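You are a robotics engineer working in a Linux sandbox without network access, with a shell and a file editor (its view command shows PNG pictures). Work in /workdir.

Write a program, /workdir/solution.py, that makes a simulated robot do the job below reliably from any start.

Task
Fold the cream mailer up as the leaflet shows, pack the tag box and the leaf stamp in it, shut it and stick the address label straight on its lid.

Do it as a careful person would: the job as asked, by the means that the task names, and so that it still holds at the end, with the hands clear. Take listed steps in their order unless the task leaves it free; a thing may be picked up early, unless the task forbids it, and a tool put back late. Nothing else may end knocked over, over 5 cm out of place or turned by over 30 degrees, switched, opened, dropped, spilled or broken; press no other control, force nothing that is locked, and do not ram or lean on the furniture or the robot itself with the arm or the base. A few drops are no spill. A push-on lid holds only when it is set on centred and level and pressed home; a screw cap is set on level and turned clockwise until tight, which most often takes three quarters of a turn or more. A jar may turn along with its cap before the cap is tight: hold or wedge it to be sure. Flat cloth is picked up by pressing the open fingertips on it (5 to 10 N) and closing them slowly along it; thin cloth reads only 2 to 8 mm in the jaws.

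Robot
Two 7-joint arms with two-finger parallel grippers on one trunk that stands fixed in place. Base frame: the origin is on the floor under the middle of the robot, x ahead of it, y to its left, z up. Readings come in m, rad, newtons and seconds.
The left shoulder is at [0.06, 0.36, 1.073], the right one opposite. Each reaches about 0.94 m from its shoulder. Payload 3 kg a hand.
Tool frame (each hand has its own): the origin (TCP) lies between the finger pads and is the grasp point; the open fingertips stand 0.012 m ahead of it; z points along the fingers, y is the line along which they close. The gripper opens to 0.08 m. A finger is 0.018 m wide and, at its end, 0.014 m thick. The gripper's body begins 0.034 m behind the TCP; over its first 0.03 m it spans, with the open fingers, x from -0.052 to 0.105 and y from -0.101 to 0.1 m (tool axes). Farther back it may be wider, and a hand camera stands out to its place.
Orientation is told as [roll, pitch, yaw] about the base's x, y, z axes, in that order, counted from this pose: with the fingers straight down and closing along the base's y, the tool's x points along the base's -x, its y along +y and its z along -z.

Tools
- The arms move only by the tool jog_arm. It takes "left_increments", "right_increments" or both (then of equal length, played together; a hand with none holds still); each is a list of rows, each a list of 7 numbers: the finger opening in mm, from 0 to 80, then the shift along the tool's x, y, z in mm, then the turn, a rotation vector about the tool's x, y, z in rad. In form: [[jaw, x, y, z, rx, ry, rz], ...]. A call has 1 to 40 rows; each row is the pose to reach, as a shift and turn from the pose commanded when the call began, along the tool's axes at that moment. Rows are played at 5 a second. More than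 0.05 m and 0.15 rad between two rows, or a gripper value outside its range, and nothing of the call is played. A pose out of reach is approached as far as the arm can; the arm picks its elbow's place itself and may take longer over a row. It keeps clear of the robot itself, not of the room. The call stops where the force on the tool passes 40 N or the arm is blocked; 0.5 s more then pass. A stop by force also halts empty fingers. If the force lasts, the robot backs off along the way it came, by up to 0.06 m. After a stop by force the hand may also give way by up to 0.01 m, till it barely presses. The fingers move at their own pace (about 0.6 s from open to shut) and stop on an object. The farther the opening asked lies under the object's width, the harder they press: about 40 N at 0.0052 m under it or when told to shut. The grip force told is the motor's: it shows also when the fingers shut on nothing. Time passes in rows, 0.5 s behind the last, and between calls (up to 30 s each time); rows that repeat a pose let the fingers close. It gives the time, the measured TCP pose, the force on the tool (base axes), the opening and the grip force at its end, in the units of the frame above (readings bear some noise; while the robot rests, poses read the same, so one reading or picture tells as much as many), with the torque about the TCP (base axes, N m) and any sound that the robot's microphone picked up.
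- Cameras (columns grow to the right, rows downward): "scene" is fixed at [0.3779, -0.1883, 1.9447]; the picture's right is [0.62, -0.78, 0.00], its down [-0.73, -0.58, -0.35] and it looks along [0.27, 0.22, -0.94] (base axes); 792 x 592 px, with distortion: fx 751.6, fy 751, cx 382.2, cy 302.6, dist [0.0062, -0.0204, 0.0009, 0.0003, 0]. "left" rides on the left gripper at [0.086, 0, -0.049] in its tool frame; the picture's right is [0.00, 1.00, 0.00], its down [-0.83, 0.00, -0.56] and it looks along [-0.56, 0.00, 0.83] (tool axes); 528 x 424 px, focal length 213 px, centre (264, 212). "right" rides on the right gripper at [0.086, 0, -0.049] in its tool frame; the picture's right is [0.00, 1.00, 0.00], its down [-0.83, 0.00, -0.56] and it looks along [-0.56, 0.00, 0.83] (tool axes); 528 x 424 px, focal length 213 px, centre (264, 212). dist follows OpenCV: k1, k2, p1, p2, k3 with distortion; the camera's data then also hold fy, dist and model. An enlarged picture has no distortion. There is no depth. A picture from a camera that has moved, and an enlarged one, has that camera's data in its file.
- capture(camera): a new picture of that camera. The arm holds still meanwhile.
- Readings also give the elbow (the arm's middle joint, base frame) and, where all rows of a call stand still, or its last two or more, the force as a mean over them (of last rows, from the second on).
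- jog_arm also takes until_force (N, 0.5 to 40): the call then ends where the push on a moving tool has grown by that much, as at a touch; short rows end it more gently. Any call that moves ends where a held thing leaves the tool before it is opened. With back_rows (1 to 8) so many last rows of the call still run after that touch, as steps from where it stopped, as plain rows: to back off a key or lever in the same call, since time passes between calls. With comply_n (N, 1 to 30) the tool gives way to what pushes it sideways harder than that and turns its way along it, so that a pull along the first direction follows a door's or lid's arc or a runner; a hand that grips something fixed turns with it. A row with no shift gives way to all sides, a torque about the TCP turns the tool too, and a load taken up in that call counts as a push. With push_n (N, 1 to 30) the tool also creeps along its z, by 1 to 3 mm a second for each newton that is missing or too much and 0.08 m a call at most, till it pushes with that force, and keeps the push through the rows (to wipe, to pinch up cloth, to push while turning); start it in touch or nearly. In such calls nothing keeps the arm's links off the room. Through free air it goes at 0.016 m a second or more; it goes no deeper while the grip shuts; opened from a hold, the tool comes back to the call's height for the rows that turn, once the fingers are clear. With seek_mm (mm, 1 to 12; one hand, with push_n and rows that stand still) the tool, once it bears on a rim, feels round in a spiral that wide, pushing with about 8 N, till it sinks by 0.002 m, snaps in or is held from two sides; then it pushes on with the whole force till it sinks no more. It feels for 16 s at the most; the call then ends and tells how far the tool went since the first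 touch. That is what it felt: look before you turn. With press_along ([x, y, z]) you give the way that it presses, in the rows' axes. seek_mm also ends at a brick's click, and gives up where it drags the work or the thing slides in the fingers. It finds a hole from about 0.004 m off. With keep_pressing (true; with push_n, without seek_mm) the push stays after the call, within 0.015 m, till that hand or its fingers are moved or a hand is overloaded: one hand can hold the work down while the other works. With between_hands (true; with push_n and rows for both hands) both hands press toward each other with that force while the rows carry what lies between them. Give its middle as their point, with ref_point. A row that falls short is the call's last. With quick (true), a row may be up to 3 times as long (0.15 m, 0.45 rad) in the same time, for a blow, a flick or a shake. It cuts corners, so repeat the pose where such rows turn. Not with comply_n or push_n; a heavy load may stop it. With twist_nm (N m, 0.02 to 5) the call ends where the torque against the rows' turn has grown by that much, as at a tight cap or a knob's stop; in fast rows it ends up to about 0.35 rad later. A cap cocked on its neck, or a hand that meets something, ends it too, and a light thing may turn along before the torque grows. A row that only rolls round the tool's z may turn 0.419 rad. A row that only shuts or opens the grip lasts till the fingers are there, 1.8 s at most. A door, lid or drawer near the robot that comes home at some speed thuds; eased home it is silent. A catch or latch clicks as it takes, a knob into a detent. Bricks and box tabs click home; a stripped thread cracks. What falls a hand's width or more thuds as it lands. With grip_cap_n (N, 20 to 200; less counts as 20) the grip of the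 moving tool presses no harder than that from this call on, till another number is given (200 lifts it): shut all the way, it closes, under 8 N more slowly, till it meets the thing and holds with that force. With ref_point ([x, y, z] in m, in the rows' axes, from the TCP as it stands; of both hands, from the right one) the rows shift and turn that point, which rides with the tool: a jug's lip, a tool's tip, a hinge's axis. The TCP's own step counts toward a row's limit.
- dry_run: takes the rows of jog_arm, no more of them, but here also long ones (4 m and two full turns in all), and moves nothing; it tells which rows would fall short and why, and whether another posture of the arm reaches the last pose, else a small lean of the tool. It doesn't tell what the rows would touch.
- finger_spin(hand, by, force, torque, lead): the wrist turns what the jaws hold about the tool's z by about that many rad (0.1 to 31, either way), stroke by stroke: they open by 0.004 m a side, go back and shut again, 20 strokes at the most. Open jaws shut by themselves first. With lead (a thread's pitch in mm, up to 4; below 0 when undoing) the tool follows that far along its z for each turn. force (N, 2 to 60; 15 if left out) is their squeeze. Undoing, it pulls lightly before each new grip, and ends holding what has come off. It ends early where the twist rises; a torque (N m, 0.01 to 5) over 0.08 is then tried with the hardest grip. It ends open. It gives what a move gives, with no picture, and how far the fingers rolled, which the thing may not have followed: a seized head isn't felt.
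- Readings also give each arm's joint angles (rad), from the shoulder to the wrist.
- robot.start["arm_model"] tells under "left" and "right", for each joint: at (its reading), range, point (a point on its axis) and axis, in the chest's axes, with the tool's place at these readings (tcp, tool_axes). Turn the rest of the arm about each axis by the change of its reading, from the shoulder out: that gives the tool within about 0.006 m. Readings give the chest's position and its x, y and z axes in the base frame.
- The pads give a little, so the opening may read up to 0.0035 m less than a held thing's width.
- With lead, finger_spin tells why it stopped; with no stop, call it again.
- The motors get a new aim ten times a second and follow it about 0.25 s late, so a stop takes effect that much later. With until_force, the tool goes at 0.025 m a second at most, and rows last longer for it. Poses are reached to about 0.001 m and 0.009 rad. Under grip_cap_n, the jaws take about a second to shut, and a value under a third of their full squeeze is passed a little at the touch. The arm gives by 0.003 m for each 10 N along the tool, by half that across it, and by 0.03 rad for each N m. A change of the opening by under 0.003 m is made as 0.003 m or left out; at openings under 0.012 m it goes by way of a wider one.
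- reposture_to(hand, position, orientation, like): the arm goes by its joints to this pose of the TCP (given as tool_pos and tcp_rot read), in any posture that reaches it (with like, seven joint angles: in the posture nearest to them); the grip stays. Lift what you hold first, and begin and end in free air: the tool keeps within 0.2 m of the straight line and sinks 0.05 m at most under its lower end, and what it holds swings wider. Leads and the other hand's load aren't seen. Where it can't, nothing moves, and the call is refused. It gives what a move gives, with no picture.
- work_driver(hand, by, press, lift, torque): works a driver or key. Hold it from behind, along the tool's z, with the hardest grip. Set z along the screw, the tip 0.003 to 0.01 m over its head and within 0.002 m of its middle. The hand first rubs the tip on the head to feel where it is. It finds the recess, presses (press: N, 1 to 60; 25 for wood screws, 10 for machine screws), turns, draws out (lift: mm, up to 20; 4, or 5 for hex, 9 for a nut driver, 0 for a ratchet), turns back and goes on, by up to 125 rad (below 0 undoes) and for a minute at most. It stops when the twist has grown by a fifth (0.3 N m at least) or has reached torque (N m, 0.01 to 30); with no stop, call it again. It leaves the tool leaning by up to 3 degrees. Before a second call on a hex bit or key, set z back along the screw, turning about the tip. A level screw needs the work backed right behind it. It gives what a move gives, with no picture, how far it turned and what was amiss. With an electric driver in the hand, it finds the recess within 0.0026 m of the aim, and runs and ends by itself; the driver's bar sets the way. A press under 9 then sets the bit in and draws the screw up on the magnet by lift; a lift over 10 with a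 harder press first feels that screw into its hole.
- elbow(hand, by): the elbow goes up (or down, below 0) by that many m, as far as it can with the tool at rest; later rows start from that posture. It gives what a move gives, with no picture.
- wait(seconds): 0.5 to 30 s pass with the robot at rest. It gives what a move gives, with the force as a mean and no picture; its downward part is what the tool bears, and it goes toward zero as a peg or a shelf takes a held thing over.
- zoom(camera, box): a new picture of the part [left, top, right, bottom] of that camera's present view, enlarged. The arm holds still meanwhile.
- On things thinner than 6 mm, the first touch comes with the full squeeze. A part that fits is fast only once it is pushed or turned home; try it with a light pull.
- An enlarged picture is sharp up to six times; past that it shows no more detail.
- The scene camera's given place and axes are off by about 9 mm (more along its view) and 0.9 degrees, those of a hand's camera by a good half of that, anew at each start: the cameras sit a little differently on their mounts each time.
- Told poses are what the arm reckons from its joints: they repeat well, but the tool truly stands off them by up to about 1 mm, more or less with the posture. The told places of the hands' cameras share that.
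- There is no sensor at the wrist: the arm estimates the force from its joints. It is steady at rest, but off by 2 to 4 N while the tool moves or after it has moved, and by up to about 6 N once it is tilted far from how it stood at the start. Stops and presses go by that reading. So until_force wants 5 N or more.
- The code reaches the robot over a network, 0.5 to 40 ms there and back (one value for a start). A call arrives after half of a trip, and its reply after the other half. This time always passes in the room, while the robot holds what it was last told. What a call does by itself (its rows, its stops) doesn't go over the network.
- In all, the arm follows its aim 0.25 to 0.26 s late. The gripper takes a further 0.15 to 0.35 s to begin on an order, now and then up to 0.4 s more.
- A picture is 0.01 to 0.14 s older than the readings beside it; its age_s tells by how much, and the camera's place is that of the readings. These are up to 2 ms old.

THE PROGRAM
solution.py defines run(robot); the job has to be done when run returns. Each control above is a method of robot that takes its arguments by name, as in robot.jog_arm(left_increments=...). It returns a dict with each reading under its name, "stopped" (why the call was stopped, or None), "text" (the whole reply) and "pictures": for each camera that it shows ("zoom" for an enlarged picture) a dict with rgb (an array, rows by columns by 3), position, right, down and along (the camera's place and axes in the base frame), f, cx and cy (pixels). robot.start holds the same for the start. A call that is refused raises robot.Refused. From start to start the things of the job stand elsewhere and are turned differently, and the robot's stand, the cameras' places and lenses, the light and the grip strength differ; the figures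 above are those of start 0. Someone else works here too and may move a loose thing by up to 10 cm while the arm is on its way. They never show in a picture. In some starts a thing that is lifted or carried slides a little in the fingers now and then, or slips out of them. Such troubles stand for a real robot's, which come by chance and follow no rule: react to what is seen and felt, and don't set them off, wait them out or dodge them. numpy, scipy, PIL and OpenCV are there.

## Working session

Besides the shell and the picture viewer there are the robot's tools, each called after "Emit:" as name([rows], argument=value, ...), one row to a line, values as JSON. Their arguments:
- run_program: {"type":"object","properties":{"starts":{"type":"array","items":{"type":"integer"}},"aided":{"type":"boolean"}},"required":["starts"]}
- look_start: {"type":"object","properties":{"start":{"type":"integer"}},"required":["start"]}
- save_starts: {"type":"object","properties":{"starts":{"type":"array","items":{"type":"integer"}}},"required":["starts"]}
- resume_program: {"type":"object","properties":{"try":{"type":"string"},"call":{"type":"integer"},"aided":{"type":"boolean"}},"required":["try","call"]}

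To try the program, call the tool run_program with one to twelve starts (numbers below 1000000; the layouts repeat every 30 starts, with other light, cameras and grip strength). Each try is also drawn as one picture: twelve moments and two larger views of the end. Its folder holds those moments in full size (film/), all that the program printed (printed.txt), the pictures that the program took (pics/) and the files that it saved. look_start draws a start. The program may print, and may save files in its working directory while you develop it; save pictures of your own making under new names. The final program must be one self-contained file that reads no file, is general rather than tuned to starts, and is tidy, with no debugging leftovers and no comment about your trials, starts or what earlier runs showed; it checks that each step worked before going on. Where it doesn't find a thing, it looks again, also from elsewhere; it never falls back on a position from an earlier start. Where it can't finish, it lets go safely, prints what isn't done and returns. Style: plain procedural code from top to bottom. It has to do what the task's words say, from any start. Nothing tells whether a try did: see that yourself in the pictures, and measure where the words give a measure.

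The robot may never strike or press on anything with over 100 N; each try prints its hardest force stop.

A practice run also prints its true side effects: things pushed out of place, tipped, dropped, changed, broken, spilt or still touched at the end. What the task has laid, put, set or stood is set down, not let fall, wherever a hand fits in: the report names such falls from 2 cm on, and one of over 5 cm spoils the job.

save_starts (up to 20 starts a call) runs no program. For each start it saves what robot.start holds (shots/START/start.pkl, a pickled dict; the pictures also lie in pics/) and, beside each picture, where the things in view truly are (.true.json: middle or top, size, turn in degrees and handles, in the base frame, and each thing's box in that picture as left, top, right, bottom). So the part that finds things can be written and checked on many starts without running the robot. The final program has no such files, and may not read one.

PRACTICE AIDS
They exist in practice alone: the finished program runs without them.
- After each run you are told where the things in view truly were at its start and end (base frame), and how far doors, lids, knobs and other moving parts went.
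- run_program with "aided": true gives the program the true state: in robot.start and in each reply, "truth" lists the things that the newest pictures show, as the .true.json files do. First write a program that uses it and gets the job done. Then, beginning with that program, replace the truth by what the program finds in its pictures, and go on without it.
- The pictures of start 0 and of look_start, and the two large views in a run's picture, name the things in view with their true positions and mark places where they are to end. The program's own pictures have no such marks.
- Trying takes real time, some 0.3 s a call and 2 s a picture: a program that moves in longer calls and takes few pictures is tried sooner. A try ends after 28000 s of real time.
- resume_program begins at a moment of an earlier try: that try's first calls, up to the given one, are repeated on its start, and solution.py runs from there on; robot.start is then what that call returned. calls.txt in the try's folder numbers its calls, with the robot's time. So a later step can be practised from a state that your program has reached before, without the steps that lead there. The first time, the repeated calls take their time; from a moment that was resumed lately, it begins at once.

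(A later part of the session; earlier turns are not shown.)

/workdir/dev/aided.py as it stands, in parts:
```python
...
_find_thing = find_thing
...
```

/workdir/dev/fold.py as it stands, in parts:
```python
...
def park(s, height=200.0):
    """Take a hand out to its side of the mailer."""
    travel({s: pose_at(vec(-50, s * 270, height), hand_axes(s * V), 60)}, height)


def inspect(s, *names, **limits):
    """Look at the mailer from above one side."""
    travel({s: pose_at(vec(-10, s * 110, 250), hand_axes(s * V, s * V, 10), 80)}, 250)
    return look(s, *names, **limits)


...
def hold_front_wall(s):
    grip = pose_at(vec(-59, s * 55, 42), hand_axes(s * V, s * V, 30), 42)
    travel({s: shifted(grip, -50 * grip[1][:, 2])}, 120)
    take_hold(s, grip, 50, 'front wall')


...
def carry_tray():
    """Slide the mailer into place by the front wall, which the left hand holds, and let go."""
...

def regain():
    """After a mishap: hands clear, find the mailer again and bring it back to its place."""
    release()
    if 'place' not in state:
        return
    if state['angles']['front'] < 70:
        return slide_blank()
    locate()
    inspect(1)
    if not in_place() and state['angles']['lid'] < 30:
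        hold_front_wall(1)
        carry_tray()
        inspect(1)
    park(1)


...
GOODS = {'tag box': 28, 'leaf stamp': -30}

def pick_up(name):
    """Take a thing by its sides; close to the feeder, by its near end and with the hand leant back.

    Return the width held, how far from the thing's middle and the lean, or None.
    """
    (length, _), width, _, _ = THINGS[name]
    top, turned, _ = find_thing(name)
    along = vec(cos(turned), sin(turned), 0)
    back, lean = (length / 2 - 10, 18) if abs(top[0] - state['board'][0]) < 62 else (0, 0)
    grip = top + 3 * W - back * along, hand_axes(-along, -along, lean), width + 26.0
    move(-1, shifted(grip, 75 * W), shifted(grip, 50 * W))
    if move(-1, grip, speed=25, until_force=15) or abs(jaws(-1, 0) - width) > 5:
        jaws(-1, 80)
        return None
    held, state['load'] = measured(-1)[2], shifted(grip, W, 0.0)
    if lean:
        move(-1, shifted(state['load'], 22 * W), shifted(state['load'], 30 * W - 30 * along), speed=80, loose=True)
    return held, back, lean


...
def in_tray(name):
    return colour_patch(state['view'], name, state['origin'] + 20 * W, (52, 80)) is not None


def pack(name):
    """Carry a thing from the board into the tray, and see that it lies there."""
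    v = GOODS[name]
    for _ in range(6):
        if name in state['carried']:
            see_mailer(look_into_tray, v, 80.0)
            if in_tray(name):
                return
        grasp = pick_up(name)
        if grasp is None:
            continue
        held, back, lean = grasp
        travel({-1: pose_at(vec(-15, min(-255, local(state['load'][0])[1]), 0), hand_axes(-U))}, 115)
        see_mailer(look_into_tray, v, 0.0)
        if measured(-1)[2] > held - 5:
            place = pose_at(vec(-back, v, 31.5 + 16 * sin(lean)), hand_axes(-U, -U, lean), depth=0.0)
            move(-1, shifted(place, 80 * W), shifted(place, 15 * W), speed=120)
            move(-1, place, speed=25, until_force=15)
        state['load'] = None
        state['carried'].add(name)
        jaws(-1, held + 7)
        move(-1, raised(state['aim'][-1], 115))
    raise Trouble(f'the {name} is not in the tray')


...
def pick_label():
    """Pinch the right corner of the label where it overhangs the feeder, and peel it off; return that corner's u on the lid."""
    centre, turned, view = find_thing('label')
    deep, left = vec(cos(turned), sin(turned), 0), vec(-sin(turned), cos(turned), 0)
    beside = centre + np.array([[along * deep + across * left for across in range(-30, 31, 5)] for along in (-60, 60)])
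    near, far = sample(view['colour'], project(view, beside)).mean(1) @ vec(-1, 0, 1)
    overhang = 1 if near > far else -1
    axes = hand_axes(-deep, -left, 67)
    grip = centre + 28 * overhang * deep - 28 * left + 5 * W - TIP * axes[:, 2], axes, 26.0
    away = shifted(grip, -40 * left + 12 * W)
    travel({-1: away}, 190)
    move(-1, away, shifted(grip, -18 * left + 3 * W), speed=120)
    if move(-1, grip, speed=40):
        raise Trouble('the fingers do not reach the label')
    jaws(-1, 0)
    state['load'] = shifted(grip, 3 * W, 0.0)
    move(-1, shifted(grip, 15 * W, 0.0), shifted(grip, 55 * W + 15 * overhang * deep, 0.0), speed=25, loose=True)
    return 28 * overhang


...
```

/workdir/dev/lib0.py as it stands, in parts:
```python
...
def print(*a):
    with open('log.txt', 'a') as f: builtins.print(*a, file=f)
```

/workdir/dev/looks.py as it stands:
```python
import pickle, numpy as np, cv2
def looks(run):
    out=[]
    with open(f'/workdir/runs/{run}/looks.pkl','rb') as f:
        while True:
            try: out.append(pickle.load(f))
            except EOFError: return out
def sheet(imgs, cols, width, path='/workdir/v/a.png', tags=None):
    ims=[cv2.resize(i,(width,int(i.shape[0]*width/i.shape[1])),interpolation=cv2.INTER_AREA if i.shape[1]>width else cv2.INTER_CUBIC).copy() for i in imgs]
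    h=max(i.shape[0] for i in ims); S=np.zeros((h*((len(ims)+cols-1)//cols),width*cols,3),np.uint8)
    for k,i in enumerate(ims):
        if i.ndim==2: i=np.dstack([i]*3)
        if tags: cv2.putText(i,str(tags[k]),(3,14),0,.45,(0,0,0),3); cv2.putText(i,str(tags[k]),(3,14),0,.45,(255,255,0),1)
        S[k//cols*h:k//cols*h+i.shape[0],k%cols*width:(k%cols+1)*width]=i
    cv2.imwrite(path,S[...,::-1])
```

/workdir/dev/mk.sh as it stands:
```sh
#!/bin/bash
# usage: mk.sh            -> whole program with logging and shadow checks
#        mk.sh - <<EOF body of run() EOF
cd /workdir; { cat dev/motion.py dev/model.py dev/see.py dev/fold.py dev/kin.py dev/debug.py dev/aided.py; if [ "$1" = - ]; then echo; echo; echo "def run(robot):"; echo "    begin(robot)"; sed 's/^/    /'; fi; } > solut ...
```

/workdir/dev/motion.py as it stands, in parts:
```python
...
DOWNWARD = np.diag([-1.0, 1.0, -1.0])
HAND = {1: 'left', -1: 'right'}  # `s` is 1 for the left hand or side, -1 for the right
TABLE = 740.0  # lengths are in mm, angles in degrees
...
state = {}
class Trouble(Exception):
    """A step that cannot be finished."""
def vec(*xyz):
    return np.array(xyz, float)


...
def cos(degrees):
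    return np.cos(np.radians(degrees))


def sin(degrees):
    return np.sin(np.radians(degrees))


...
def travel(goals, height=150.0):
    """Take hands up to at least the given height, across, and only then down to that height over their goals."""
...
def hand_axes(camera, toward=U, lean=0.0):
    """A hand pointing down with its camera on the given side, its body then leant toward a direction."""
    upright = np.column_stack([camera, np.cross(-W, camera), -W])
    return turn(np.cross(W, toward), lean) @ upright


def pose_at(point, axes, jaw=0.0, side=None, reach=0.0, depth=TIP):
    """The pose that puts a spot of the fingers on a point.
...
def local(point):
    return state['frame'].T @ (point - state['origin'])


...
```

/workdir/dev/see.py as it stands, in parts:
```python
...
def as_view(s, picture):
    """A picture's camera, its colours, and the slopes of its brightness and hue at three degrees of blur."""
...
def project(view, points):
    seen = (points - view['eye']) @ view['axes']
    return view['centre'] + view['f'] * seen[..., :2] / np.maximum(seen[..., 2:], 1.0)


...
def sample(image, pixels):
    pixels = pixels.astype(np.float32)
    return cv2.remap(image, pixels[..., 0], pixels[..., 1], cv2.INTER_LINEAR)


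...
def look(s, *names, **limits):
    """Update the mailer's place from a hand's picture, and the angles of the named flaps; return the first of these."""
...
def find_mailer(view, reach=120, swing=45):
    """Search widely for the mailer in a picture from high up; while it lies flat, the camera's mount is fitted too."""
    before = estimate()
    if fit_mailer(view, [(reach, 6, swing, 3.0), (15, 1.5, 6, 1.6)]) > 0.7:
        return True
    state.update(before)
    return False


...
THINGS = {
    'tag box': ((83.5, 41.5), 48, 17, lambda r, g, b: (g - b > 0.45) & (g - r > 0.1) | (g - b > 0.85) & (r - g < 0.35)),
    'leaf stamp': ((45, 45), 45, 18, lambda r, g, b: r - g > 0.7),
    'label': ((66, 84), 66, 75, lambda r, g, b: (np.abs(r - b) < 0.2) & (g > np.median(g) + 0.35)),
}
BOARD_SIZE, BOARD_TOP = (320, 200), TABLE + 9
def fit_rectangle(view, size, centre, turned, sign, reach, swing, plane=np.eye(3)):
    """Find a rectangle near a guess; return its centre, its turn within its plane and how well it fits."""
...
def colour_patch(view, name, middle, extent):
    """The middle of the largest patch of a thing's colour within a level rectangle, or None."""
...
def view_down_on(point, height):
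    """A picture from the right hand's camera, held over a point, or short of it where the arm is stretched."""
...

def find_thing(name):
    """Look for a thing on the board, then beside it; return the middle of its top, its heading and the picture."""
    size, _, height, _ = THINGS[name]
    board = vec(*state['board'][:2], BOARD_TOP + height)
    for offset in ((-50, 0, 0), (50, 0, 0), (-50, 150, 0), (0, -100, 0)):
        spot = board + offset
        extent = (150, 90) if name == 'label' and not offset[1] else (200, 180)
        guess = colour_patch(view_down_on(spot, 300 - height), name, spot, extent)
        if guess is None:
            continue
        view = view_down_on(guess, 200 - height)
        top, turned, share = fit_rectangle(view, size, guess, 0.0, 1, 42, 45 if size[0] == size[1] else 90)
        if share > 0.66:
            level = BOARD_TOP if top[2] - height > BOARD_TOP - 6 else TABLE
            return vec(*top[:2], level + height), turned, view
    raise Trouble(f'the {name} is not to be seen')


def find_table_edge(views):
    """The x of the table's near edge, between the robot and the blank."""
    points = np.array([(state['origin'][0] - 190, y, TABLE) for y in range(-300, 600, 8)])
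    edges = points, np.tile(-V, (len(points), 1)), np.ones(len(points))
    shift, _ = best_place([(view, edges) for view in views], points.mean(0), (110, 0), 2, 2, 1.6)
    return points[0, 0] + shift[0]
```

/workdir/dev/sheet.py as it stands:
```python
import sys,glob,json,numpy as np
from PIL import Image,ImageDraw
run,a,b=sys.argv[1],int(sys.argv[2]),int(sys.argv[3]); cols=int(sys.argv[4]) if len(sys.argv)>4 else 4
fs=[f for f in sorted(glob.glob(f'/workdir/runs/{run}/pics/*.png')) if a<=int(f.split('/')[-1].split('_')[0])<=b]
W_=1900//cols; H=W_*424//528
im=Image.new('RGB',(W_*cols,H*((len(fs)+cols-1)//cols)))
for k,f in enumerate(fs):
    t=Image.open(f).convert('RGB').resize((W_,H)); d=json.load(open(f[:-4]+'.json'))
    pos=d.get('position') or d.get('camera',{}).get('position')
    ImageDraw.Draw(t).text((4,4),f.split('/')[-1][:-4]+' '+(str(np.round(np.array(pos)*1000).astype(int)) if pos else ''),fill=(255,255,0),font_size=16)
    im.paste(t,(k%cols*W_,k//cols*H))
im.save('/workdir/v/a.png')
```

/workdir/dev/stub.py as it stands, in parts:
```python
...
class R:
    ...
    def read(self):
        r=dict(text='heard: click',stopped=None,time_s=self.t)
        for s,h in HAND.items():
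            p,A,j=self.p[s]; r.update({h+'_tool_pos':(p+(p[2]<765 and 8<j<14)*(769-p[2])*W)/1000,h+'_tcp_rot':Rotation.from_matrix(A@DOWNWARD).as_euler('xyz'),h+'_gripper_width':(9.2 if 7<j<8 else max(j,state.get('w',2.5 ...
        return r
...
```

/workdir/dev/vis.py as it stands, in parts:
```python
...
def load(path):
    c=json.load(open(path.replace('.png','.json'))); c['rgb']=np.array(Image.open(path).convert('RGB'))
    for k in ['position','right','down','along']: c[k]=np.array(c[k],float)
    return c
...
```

View /workdir/v/a.png

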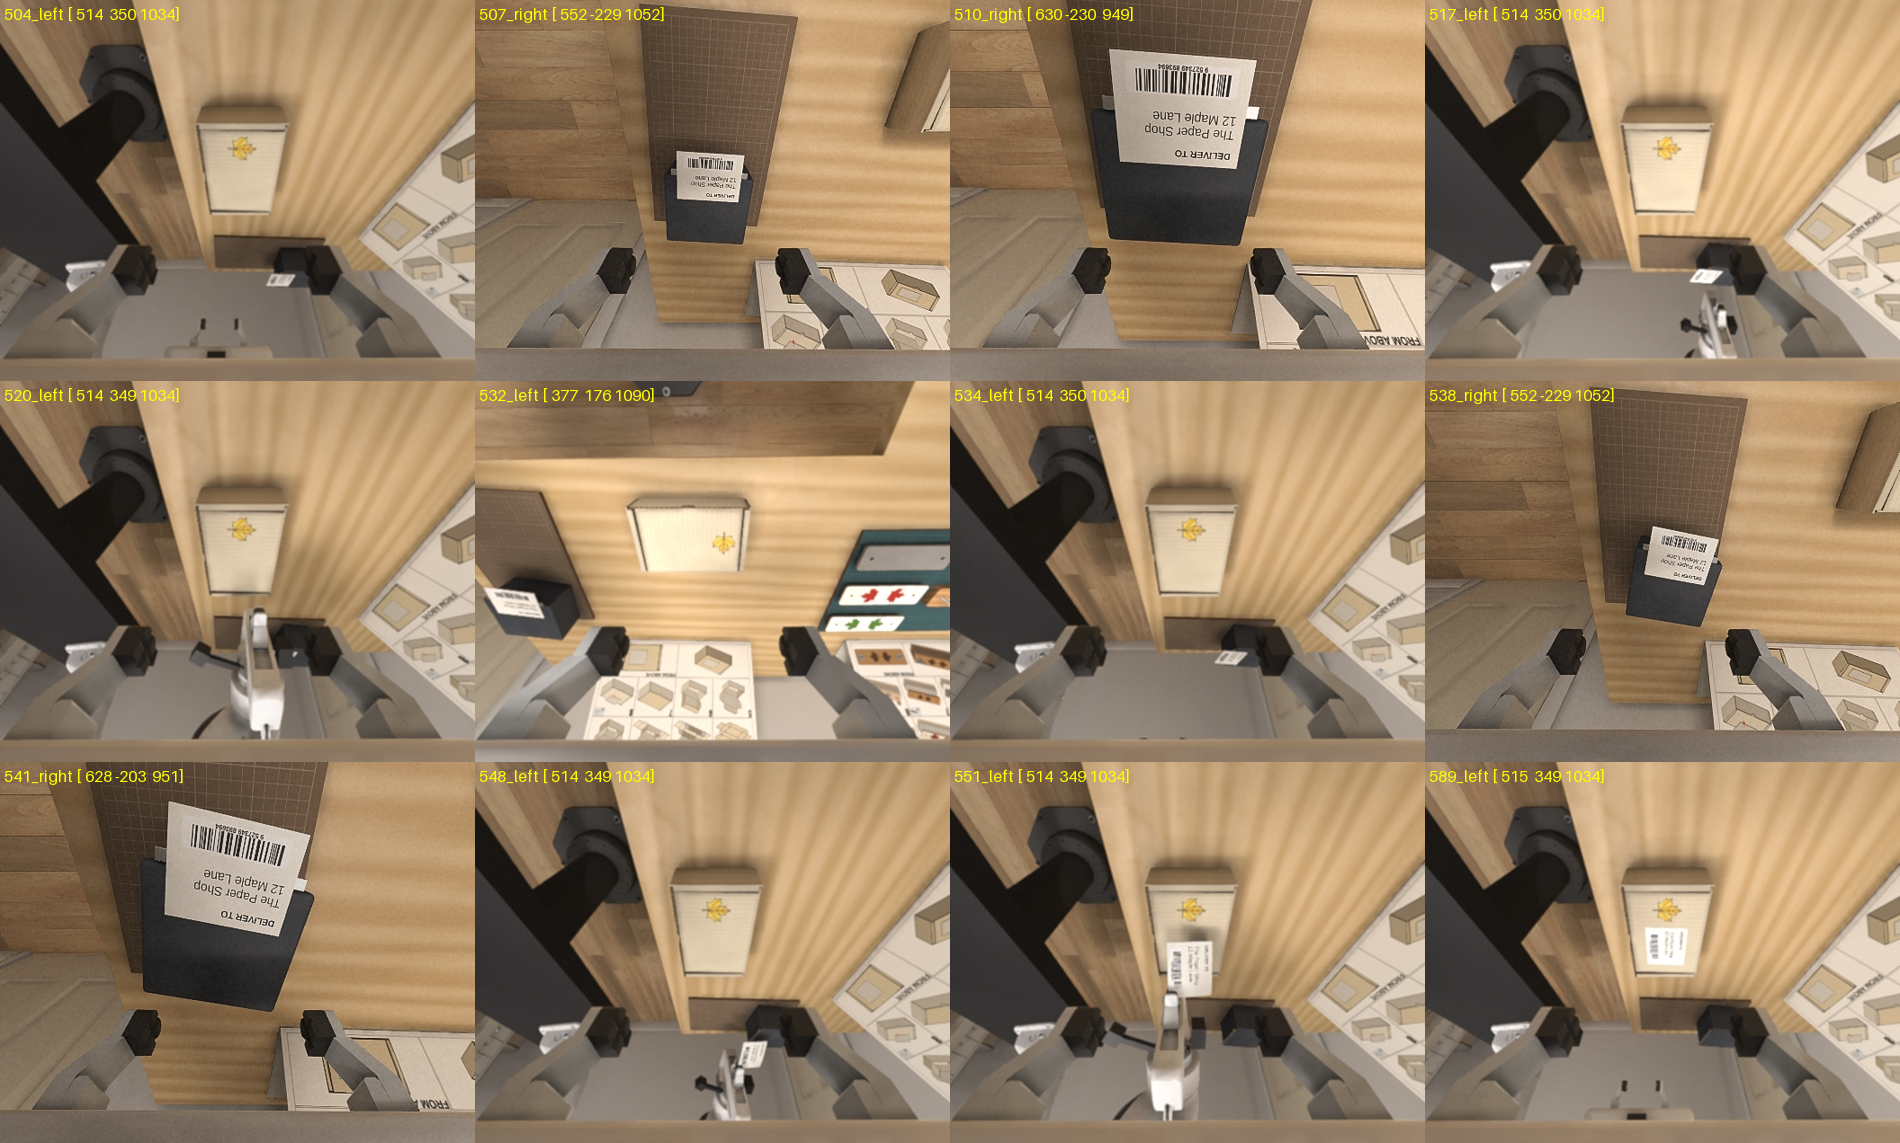

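```bash
cd /workdir; cat > v/overhang.py <<'E'
import sys,glob,json; sys.path.insert(0,'/workdir/dev')
from looks import looks
from PIL import Image
for f in ('motion','model','see'): exec(open(f'/workdir/dev/{f}.py').read())
np.set_printoptions(precision=2,suppress=True,linewidth=200)
state.update(load=None,locked=set(),mount={s:np.zeros(6) for s in HAND})
def test(tag,pic,guess):
    view=as_view(-1,pic); centre,turned,share=fit_rectangle(view,(66,84),guess,0.0,1,42,90)
    deep,left=vec(cos(turned),sin(turned),0),vec(-sin(turned),cos(turned),0); out=[]
    for d in (60,44):
        px=project(view,centre+np.array([[a*deep+c*left for c in range(-30,31,5)] for a in (-d,d)]))
        col=sample(view['colour'],px).mean(1); out+=[(col[0]-col[1])@vec(-1,0,1),(col[1]-col[0]).mean(),px[0,:,1].min()]
    print(tag,round(share,2),np.array(out))
for run in sorted(glob.glob('runs/057_*')+glob.glob('runs/063_*')):
    L=[l for l in looks(run.split('/')[1]) if l['names']==('label',)]
    if len(L)>1: state['mount']=L[1]['belief']['mount']; test(run,L[1]['picture'],1000*vec(*L[1]['true']['address label']['centre']))
state['mount']={s:np.zeros(6) for s in HAND}
for run in sorted(glob.glob('runs/066_*')):
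    fs=sorted(glob.glob(run+'/pics/*_right.json'))
    for f in fs[-4:]:
        d=json.load(open(f)); p=1000*np.array(d['position'])
        if 940<p[2]<960 and p[1]<-50:
            d['rgb']=np.array(Image.open(f[:-5]+'.png').convert('RGB')); lab=p+vec(10 if p[0]<620 else 25,0,0); lab[2]=824; test(f,d,lab)
E
python3 v/overhang.py
```

```text
runs/057_start102 0.97 [ -0.01   3.97 -27.38  -0.38  -0.17  25.56]
runs/057_start103 0.98 [ -0.12   4.26 -36.75  -0.38  -0.33   9.16]
runs/057_start107 1.0 [ -0.38  -0.42  65.17  -0.34  -0.12 103.89]
runs/057_start115 0.97 [ -0.15   4.14 -60.04  -0.28   1.82  -7.24]
runs/057_start116 0.97 [ -0.12   4.1  -39.93  -0.38  -0.3   12.44]
runs/057_start117 0.98 [ -0.08   4.09 -25.53  -0.39  -0.29  19.4 ]
runs/057_start90 0.98 [  0.24   4.34 -13.2    0.4    0.11  40.77]
runs/057_start93 0.98 [ -0.16   3.95 -39.08  -0.38  -0.3    9.4 ]
runs/057_start97 1.0 [ -0.39  -0.38  77.33  -0.36   0.02 116.46]
runs/057_start99 0.97 [ -0.1    4.09 -20.93  -0.39  -0.22  26.88]
runs/063_start121 1.0 [ -0.38  -0.35  55.11  -0.36  -0.21 100.64]
runs/063_start124 1.0 [-0.37 -0.3  58.22 -0.35 -0.32 98.71]
runs/063_start125 0.98 [ -0.08   3.84 -49.27  -0.39  -0.17   2.89]
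runs/063_start126 0.98 [ -0.11   4.05 -49.82  -0.38  -0.33   2.42]
runs/063_start128 1.0 [-0.37 -0.65 18.85 -0.35 -0.54 63.  ]
runs/063_start130 0.97 [-0.36 -0.59 13.35 -0.35 -0.58 60.08]
runs/063_start131 0.97 [ -0.11   3.93 -54.67  -0.4   -0.31   3.21]
runs/063_start138 0.97 [ -0.18   4.22 -28.81  -0.37  -0.41  23.78]
runs/063_start143 0.98 [-0.22  4.18 -2.42 -0.38 -0.29 40.72]
runs/063_start144 1.0 [-0.39 -0.29 46.6  -0.33 -0.45 90.94]
runs/063_start149 1.0 [-0.37 -0.46 54.45 -0.35 -0.31 98.91]
runs/066_start300/pics/492_right.json 0.59 [ 0.39  1.17 -4.89  0.39  0.11 43.68]
runs/066_start302/pics/502_right.json 0.97 [ -0.09   4.22 -41.49  -0.39  -0.22   8.1 ]
runs/066_start314/pics/470_right.json 0.97 [-0.15  4.12 -8.94 -0.38 -0.2  34.65]
runs/066_start315/pics/506_right.json 0.67 [-0.38  0.14 33.77 -0.12  1.02 36.11]
runs/066_start319/pics/467_right.json 0.64 [-0.34 -0.75  6.2  -0.3  -0.86 55.14]
runs/066_start320/pics/474_right.json 0.98 [ -0.01   4.25 -56.66   0.     4.36  -2.49]
runs/066_start322/pics/510_right.json 0.56 [-0.42 -0.11 78.96 -0.02  1.26 81.3 ]
runs/066_start322/pics/541_right.json 0.6 [-0.12  0.71  3.13 -0.11  1.13 12.23]
runs/066_start326/pics/628_right.json 0.98 [ -0.13   4.15 -14.16  -0.39  -0.27  35.26]
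runs/066_start328/pics/525_right.json 0.58 [-0.37 -0.24 -0.48 -0.37 -0.27 48.19]
```

```bash
cd /workdir; grep -h "^find#" runs/057_*/log.txt runs/063_*/log.txt | awk '{print $2,$4}' | sort | uniq -c | tr '\n' ';'; echo; grep -H "^find#" runs/057_*/log.txt runs/063_*/log.txt | awk '$4<0.86' | cut -c1-140
python3 - <<'E'
def sub(p,*pairs):
    t=open(p).read()
    for a,b in pairs:
        assert t.count(a)==1,(p,a); t=t.replace(a,b)
    open(p,'w').write(t)
t=open('dev/see.py').read()
a=t.index('def find_thing(name):'); b=t.index('def find_table_edge')
t=t[:a]+'''def find_thing(name, make_room=None):
    """Look for a thing on the board, then beside it; return the middle of its top, its heading and the picture.

    make_room(place) is called before the hand comes down for the closer look.
    """
    size, _, height, _ = THINGS[name]
    board, mailer = (vec(*state[key][:2], BOARD_TOP + height) for key in ('board', 'origin'))
    for number, spot in enumerate((board - 50 * U, board + 50 * U, mailer - vec(15, 200, 0), board - vec(30, 100, 0))):
        extent = (150, 90) if name == 'label' and number < 2 else (200, min(180, mailer[1] - 97 - spot[1]))
        guess = colour_patch(view_down_on(spot, 300 - height), name, spot, extent)
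        if guess is None:
            continue
        if make_room:
            make_room(guess)
        view = view_down_on(guess - 15 * U, 200 - height)
        top, turned, share = fit_rectangle(view, size, guess, 0.0, 1, 42, 45 if size[0] == size[1] else 90)
        if share > 0.66:
            level = BOARD_TOP if top[2] - height > BOARD_TOP - 6 else TABLE
            return vec(*top[:2], level + height), turned, view
    raise Trouble(f'the {name} is not to be seen')


'''+t[b:]
open('dev/see.py','w').write(t)
sub('dev/fold.py',
("for along in (-60, 60)])","for along in (-44, 44)])"),
("""def pick_up(name):
""","""def make_room(place):
    \"\"\"Slide the tray aside from a thing that lies too close to it for the hand.\"\"\"
    lacking = 245 + local(place)[1]
    if lacking > 5:
        slide_tray(state['origin'] + lacking * V)


def pick_up(name):
"""),
("    top, turned, _ = find_thing(name)\n    along","    top, turned, _ = find_thing(name, make_room)\n    along"),
("""            if in_tray(name):
                return
        grasp""","""            if in_tray(name):
                return
            state['carried'].remove(name)
        grasp"""),
("""        travel({-1: pose_at(vec(-15, min(-255, local(state['load'][0])[1]), 0), hand_axes(-U))}, 115)
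""","""        travel({-1: (vec(x - 15, min(y - 255, state['load'][0][1]), 0), DOWNWARD, 0.0)}, 115)
        if state['place'][1] != y:
            slide_tray(state['packing place'])
"""),
("""    v = GOODS[name]
    for _ in range(6):""","""    v, (x, y, _) = GOODS[name], state['packing place']
    for _ in range(6):"""),
("""def regain():
""","""def slide_tray(place):
    state['place'] = place
    hold_front_wall(1)
    carry_tray()
    park(1)


def regain():
"""),
("""        hold_front_wall(1)
        carry_tray()
        inspect(1)
""","""        slide_tray(state['place'])
        inspect(1)
"""),
)
sub('dev/aided.py',("""def find_thing(name):
    top, turned, view = _find_thing(name);""","""def find_thing(name, *a):
    top, turned, view = _find_thing(name, *a);"""))
E
python3 dev/stub.py | tail -3; grep -n "board" runs/06[36]_start*/printed.txt | head -3; for r in 057_start119 063_start149; do grep -n "find#" runs/$r/log.txt | tail -1; done; sed -n '/== raise the back/,/== lock the right/p' runs/063_start149/log.txt | cut -c1-200 | head -40
```

```text
      1 False 0.62;      1 False 0.64;      1 False 0.67;      1 True 0.84;      1 True 0.90;      2 True 0.91;      3 True 0.92;      3 True 0.93;      5 True 0.94;     18 True 0.95;     26 True 0.96;     41 True 0.97;     52 True 0.98;     71 True 0.99;     22 True 1.00;
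runs/057_start106/log.txt:find#31 False share 0.67 [545.6 278.8] 0.3 [ 79.7 -14.8  16.3] [528.5 272.7 740. ]
runs/057_start106/log.txt:find#32 False share 0.62 [545.6 278.8] 0.3 [ 79.7 -14.8  16.3] [528.5 272.7 740. ]
runs/057_start106/log.txt:find#33 False share 0.64 [545.6 278.8] 0.3 [ 79.7 -14.8  16.3] [528.5 272.7 740. ]
runs/063_start136/log.txt:find#46 True share 0.84 [526.9 258.4] -0.0 [-0.1 -0.6 -0. ] [526.2 260.1 740. ]
   t 727
ok
361 f7d81c369f4744bff8fb43f3cb79b21d
346:find#44 True share 0.97 [580.1 221.1] 1.8 [-0.9 -0.9  0.2] [574.  231.2 740. ]
94:find#22 True share 0.98 [572.9 243.7] 1.7 [-0.2 -1.3 -0.1] [566.6 245.  740. ]
== raise the back wall and lock the left side
  t481 L[-20 150 200] j70.0
  t483 R[-59 -86 120] j41.9
  t484 R[-59 -62  53] j41.9
  t485 R[-59 -62  52] j2.9
look#40 l share 0.95 back=0 err[-0.3 -0.6 -0.1] true 0
  t490 L[124  90 131] j34.0
  t491 L[124  90 130] j34.0
  t492 L[92 90 42] j34.0
  t494 L[92 90 42] j2.7
  t497 L[42 91 53] e[0.4 0.6 1.8] j2.7
# hold d[0.3 0.6] dyaw 0.1 z1 tilt 1 B=55 F=91 Lbe=90 Lfe=90 Li=40 Rbe=92 Rfe=90
  t502 L[41 90 52] j33.7
  t504 L[76 90 52] j33.7
  t506 L[76 90 51] j2.7
  t510 L[19 90 35] j2.7
# hold d[1.3 0.6] dyaw 0.1 z1 tilt 0 B=88 F=90 Lbe=90 Lfe=90 Li=40 Rbe=92 Rfe=90
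  t515 R[-59 -62  52] j27.7
  t516 R[-59 -88 105] j27.7
  t518 R[  30 -206  196] j63.7
  t520 R[ 60 -86 158] j63.7
  t522 R[ 61 -87 158] j2.9
  t523 R[ 62 -87 158] e[ 0.9 -0.5 10.6] F[-4  1 18] j2.9
  t524 L[18 89 34] j33.7 (rF[ 0  2 17])
  t525 L[-6 89 96] j33.7 (rF[ 1  2 16])
  t526 R[ 62 -87 157] e[ 3.1 -0.7 10.3] F[ 2  2 17] j2.9
  t528 L[-31 150 160] j69.7 (rF[ 1  3 17])
look#41 l share 0.92  err[-0.5 -0.2  0.3] 
  t531 L[ -7 179  46] j69.7 (rF[ 0  2 18])
  t532 L[ -6 179  46] j2.7 (rF[ 0  2 17])
  t536 L[ -7  90 113] e[-1.   0.3 -1.2] j2.7 (rF[ 0  0 16])
# hold d[-0.5  0.2] dyaw -0.3 z1 tilt 1 F=87 Lbe=90 Lfe=90 Li=18 Lo=85 Lt=-2 Rbe=92 lid=6
  t542 L[ -6  90 114] j59.9 (rF[ 0  2 17])
  t544 L[ -6 133 146] j70.0 (rF[ 0  1 17])
  t545 L[ -6 228  93] j70.0 (rF[ 1  2 16])
  t549 L[-6 87 75] j69.8 (rF[ 1  3 15])
  t551 L[-7 78 47] j35.5 (rF[ 1  2 16])
  t554 L[-5 89 39] e[ 0.6 -1.4  1.6] j16.6 stopped in row 6 (left hand): the held thing left the tool; the commanded pose is now the measured one
  t555 R[ 60 -85 157] e[ 1.7  0.6 10.5] F[-1  3 17] j2.7
  t556 L[-6 90 38] e[ 0.  -0.9  1.3] F[ 0 -5  1] j16.4 (rF[-1  3 16])
```

```bash
cd /workdir; sed -i 's/(15, 1.5, 6, 1.6)\]) > 0.7:/(15, 1.5, 6, 1.6)]) > 0.77:/' dev/see.py; grep -n "0.77" dev/see.py
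dev/mk.sh
```

```text
203:    if fit_mailer(view, [(reach, 6, swing, 3.0), (15, 1.5, 6, 1.6)]) > 0.77:
```

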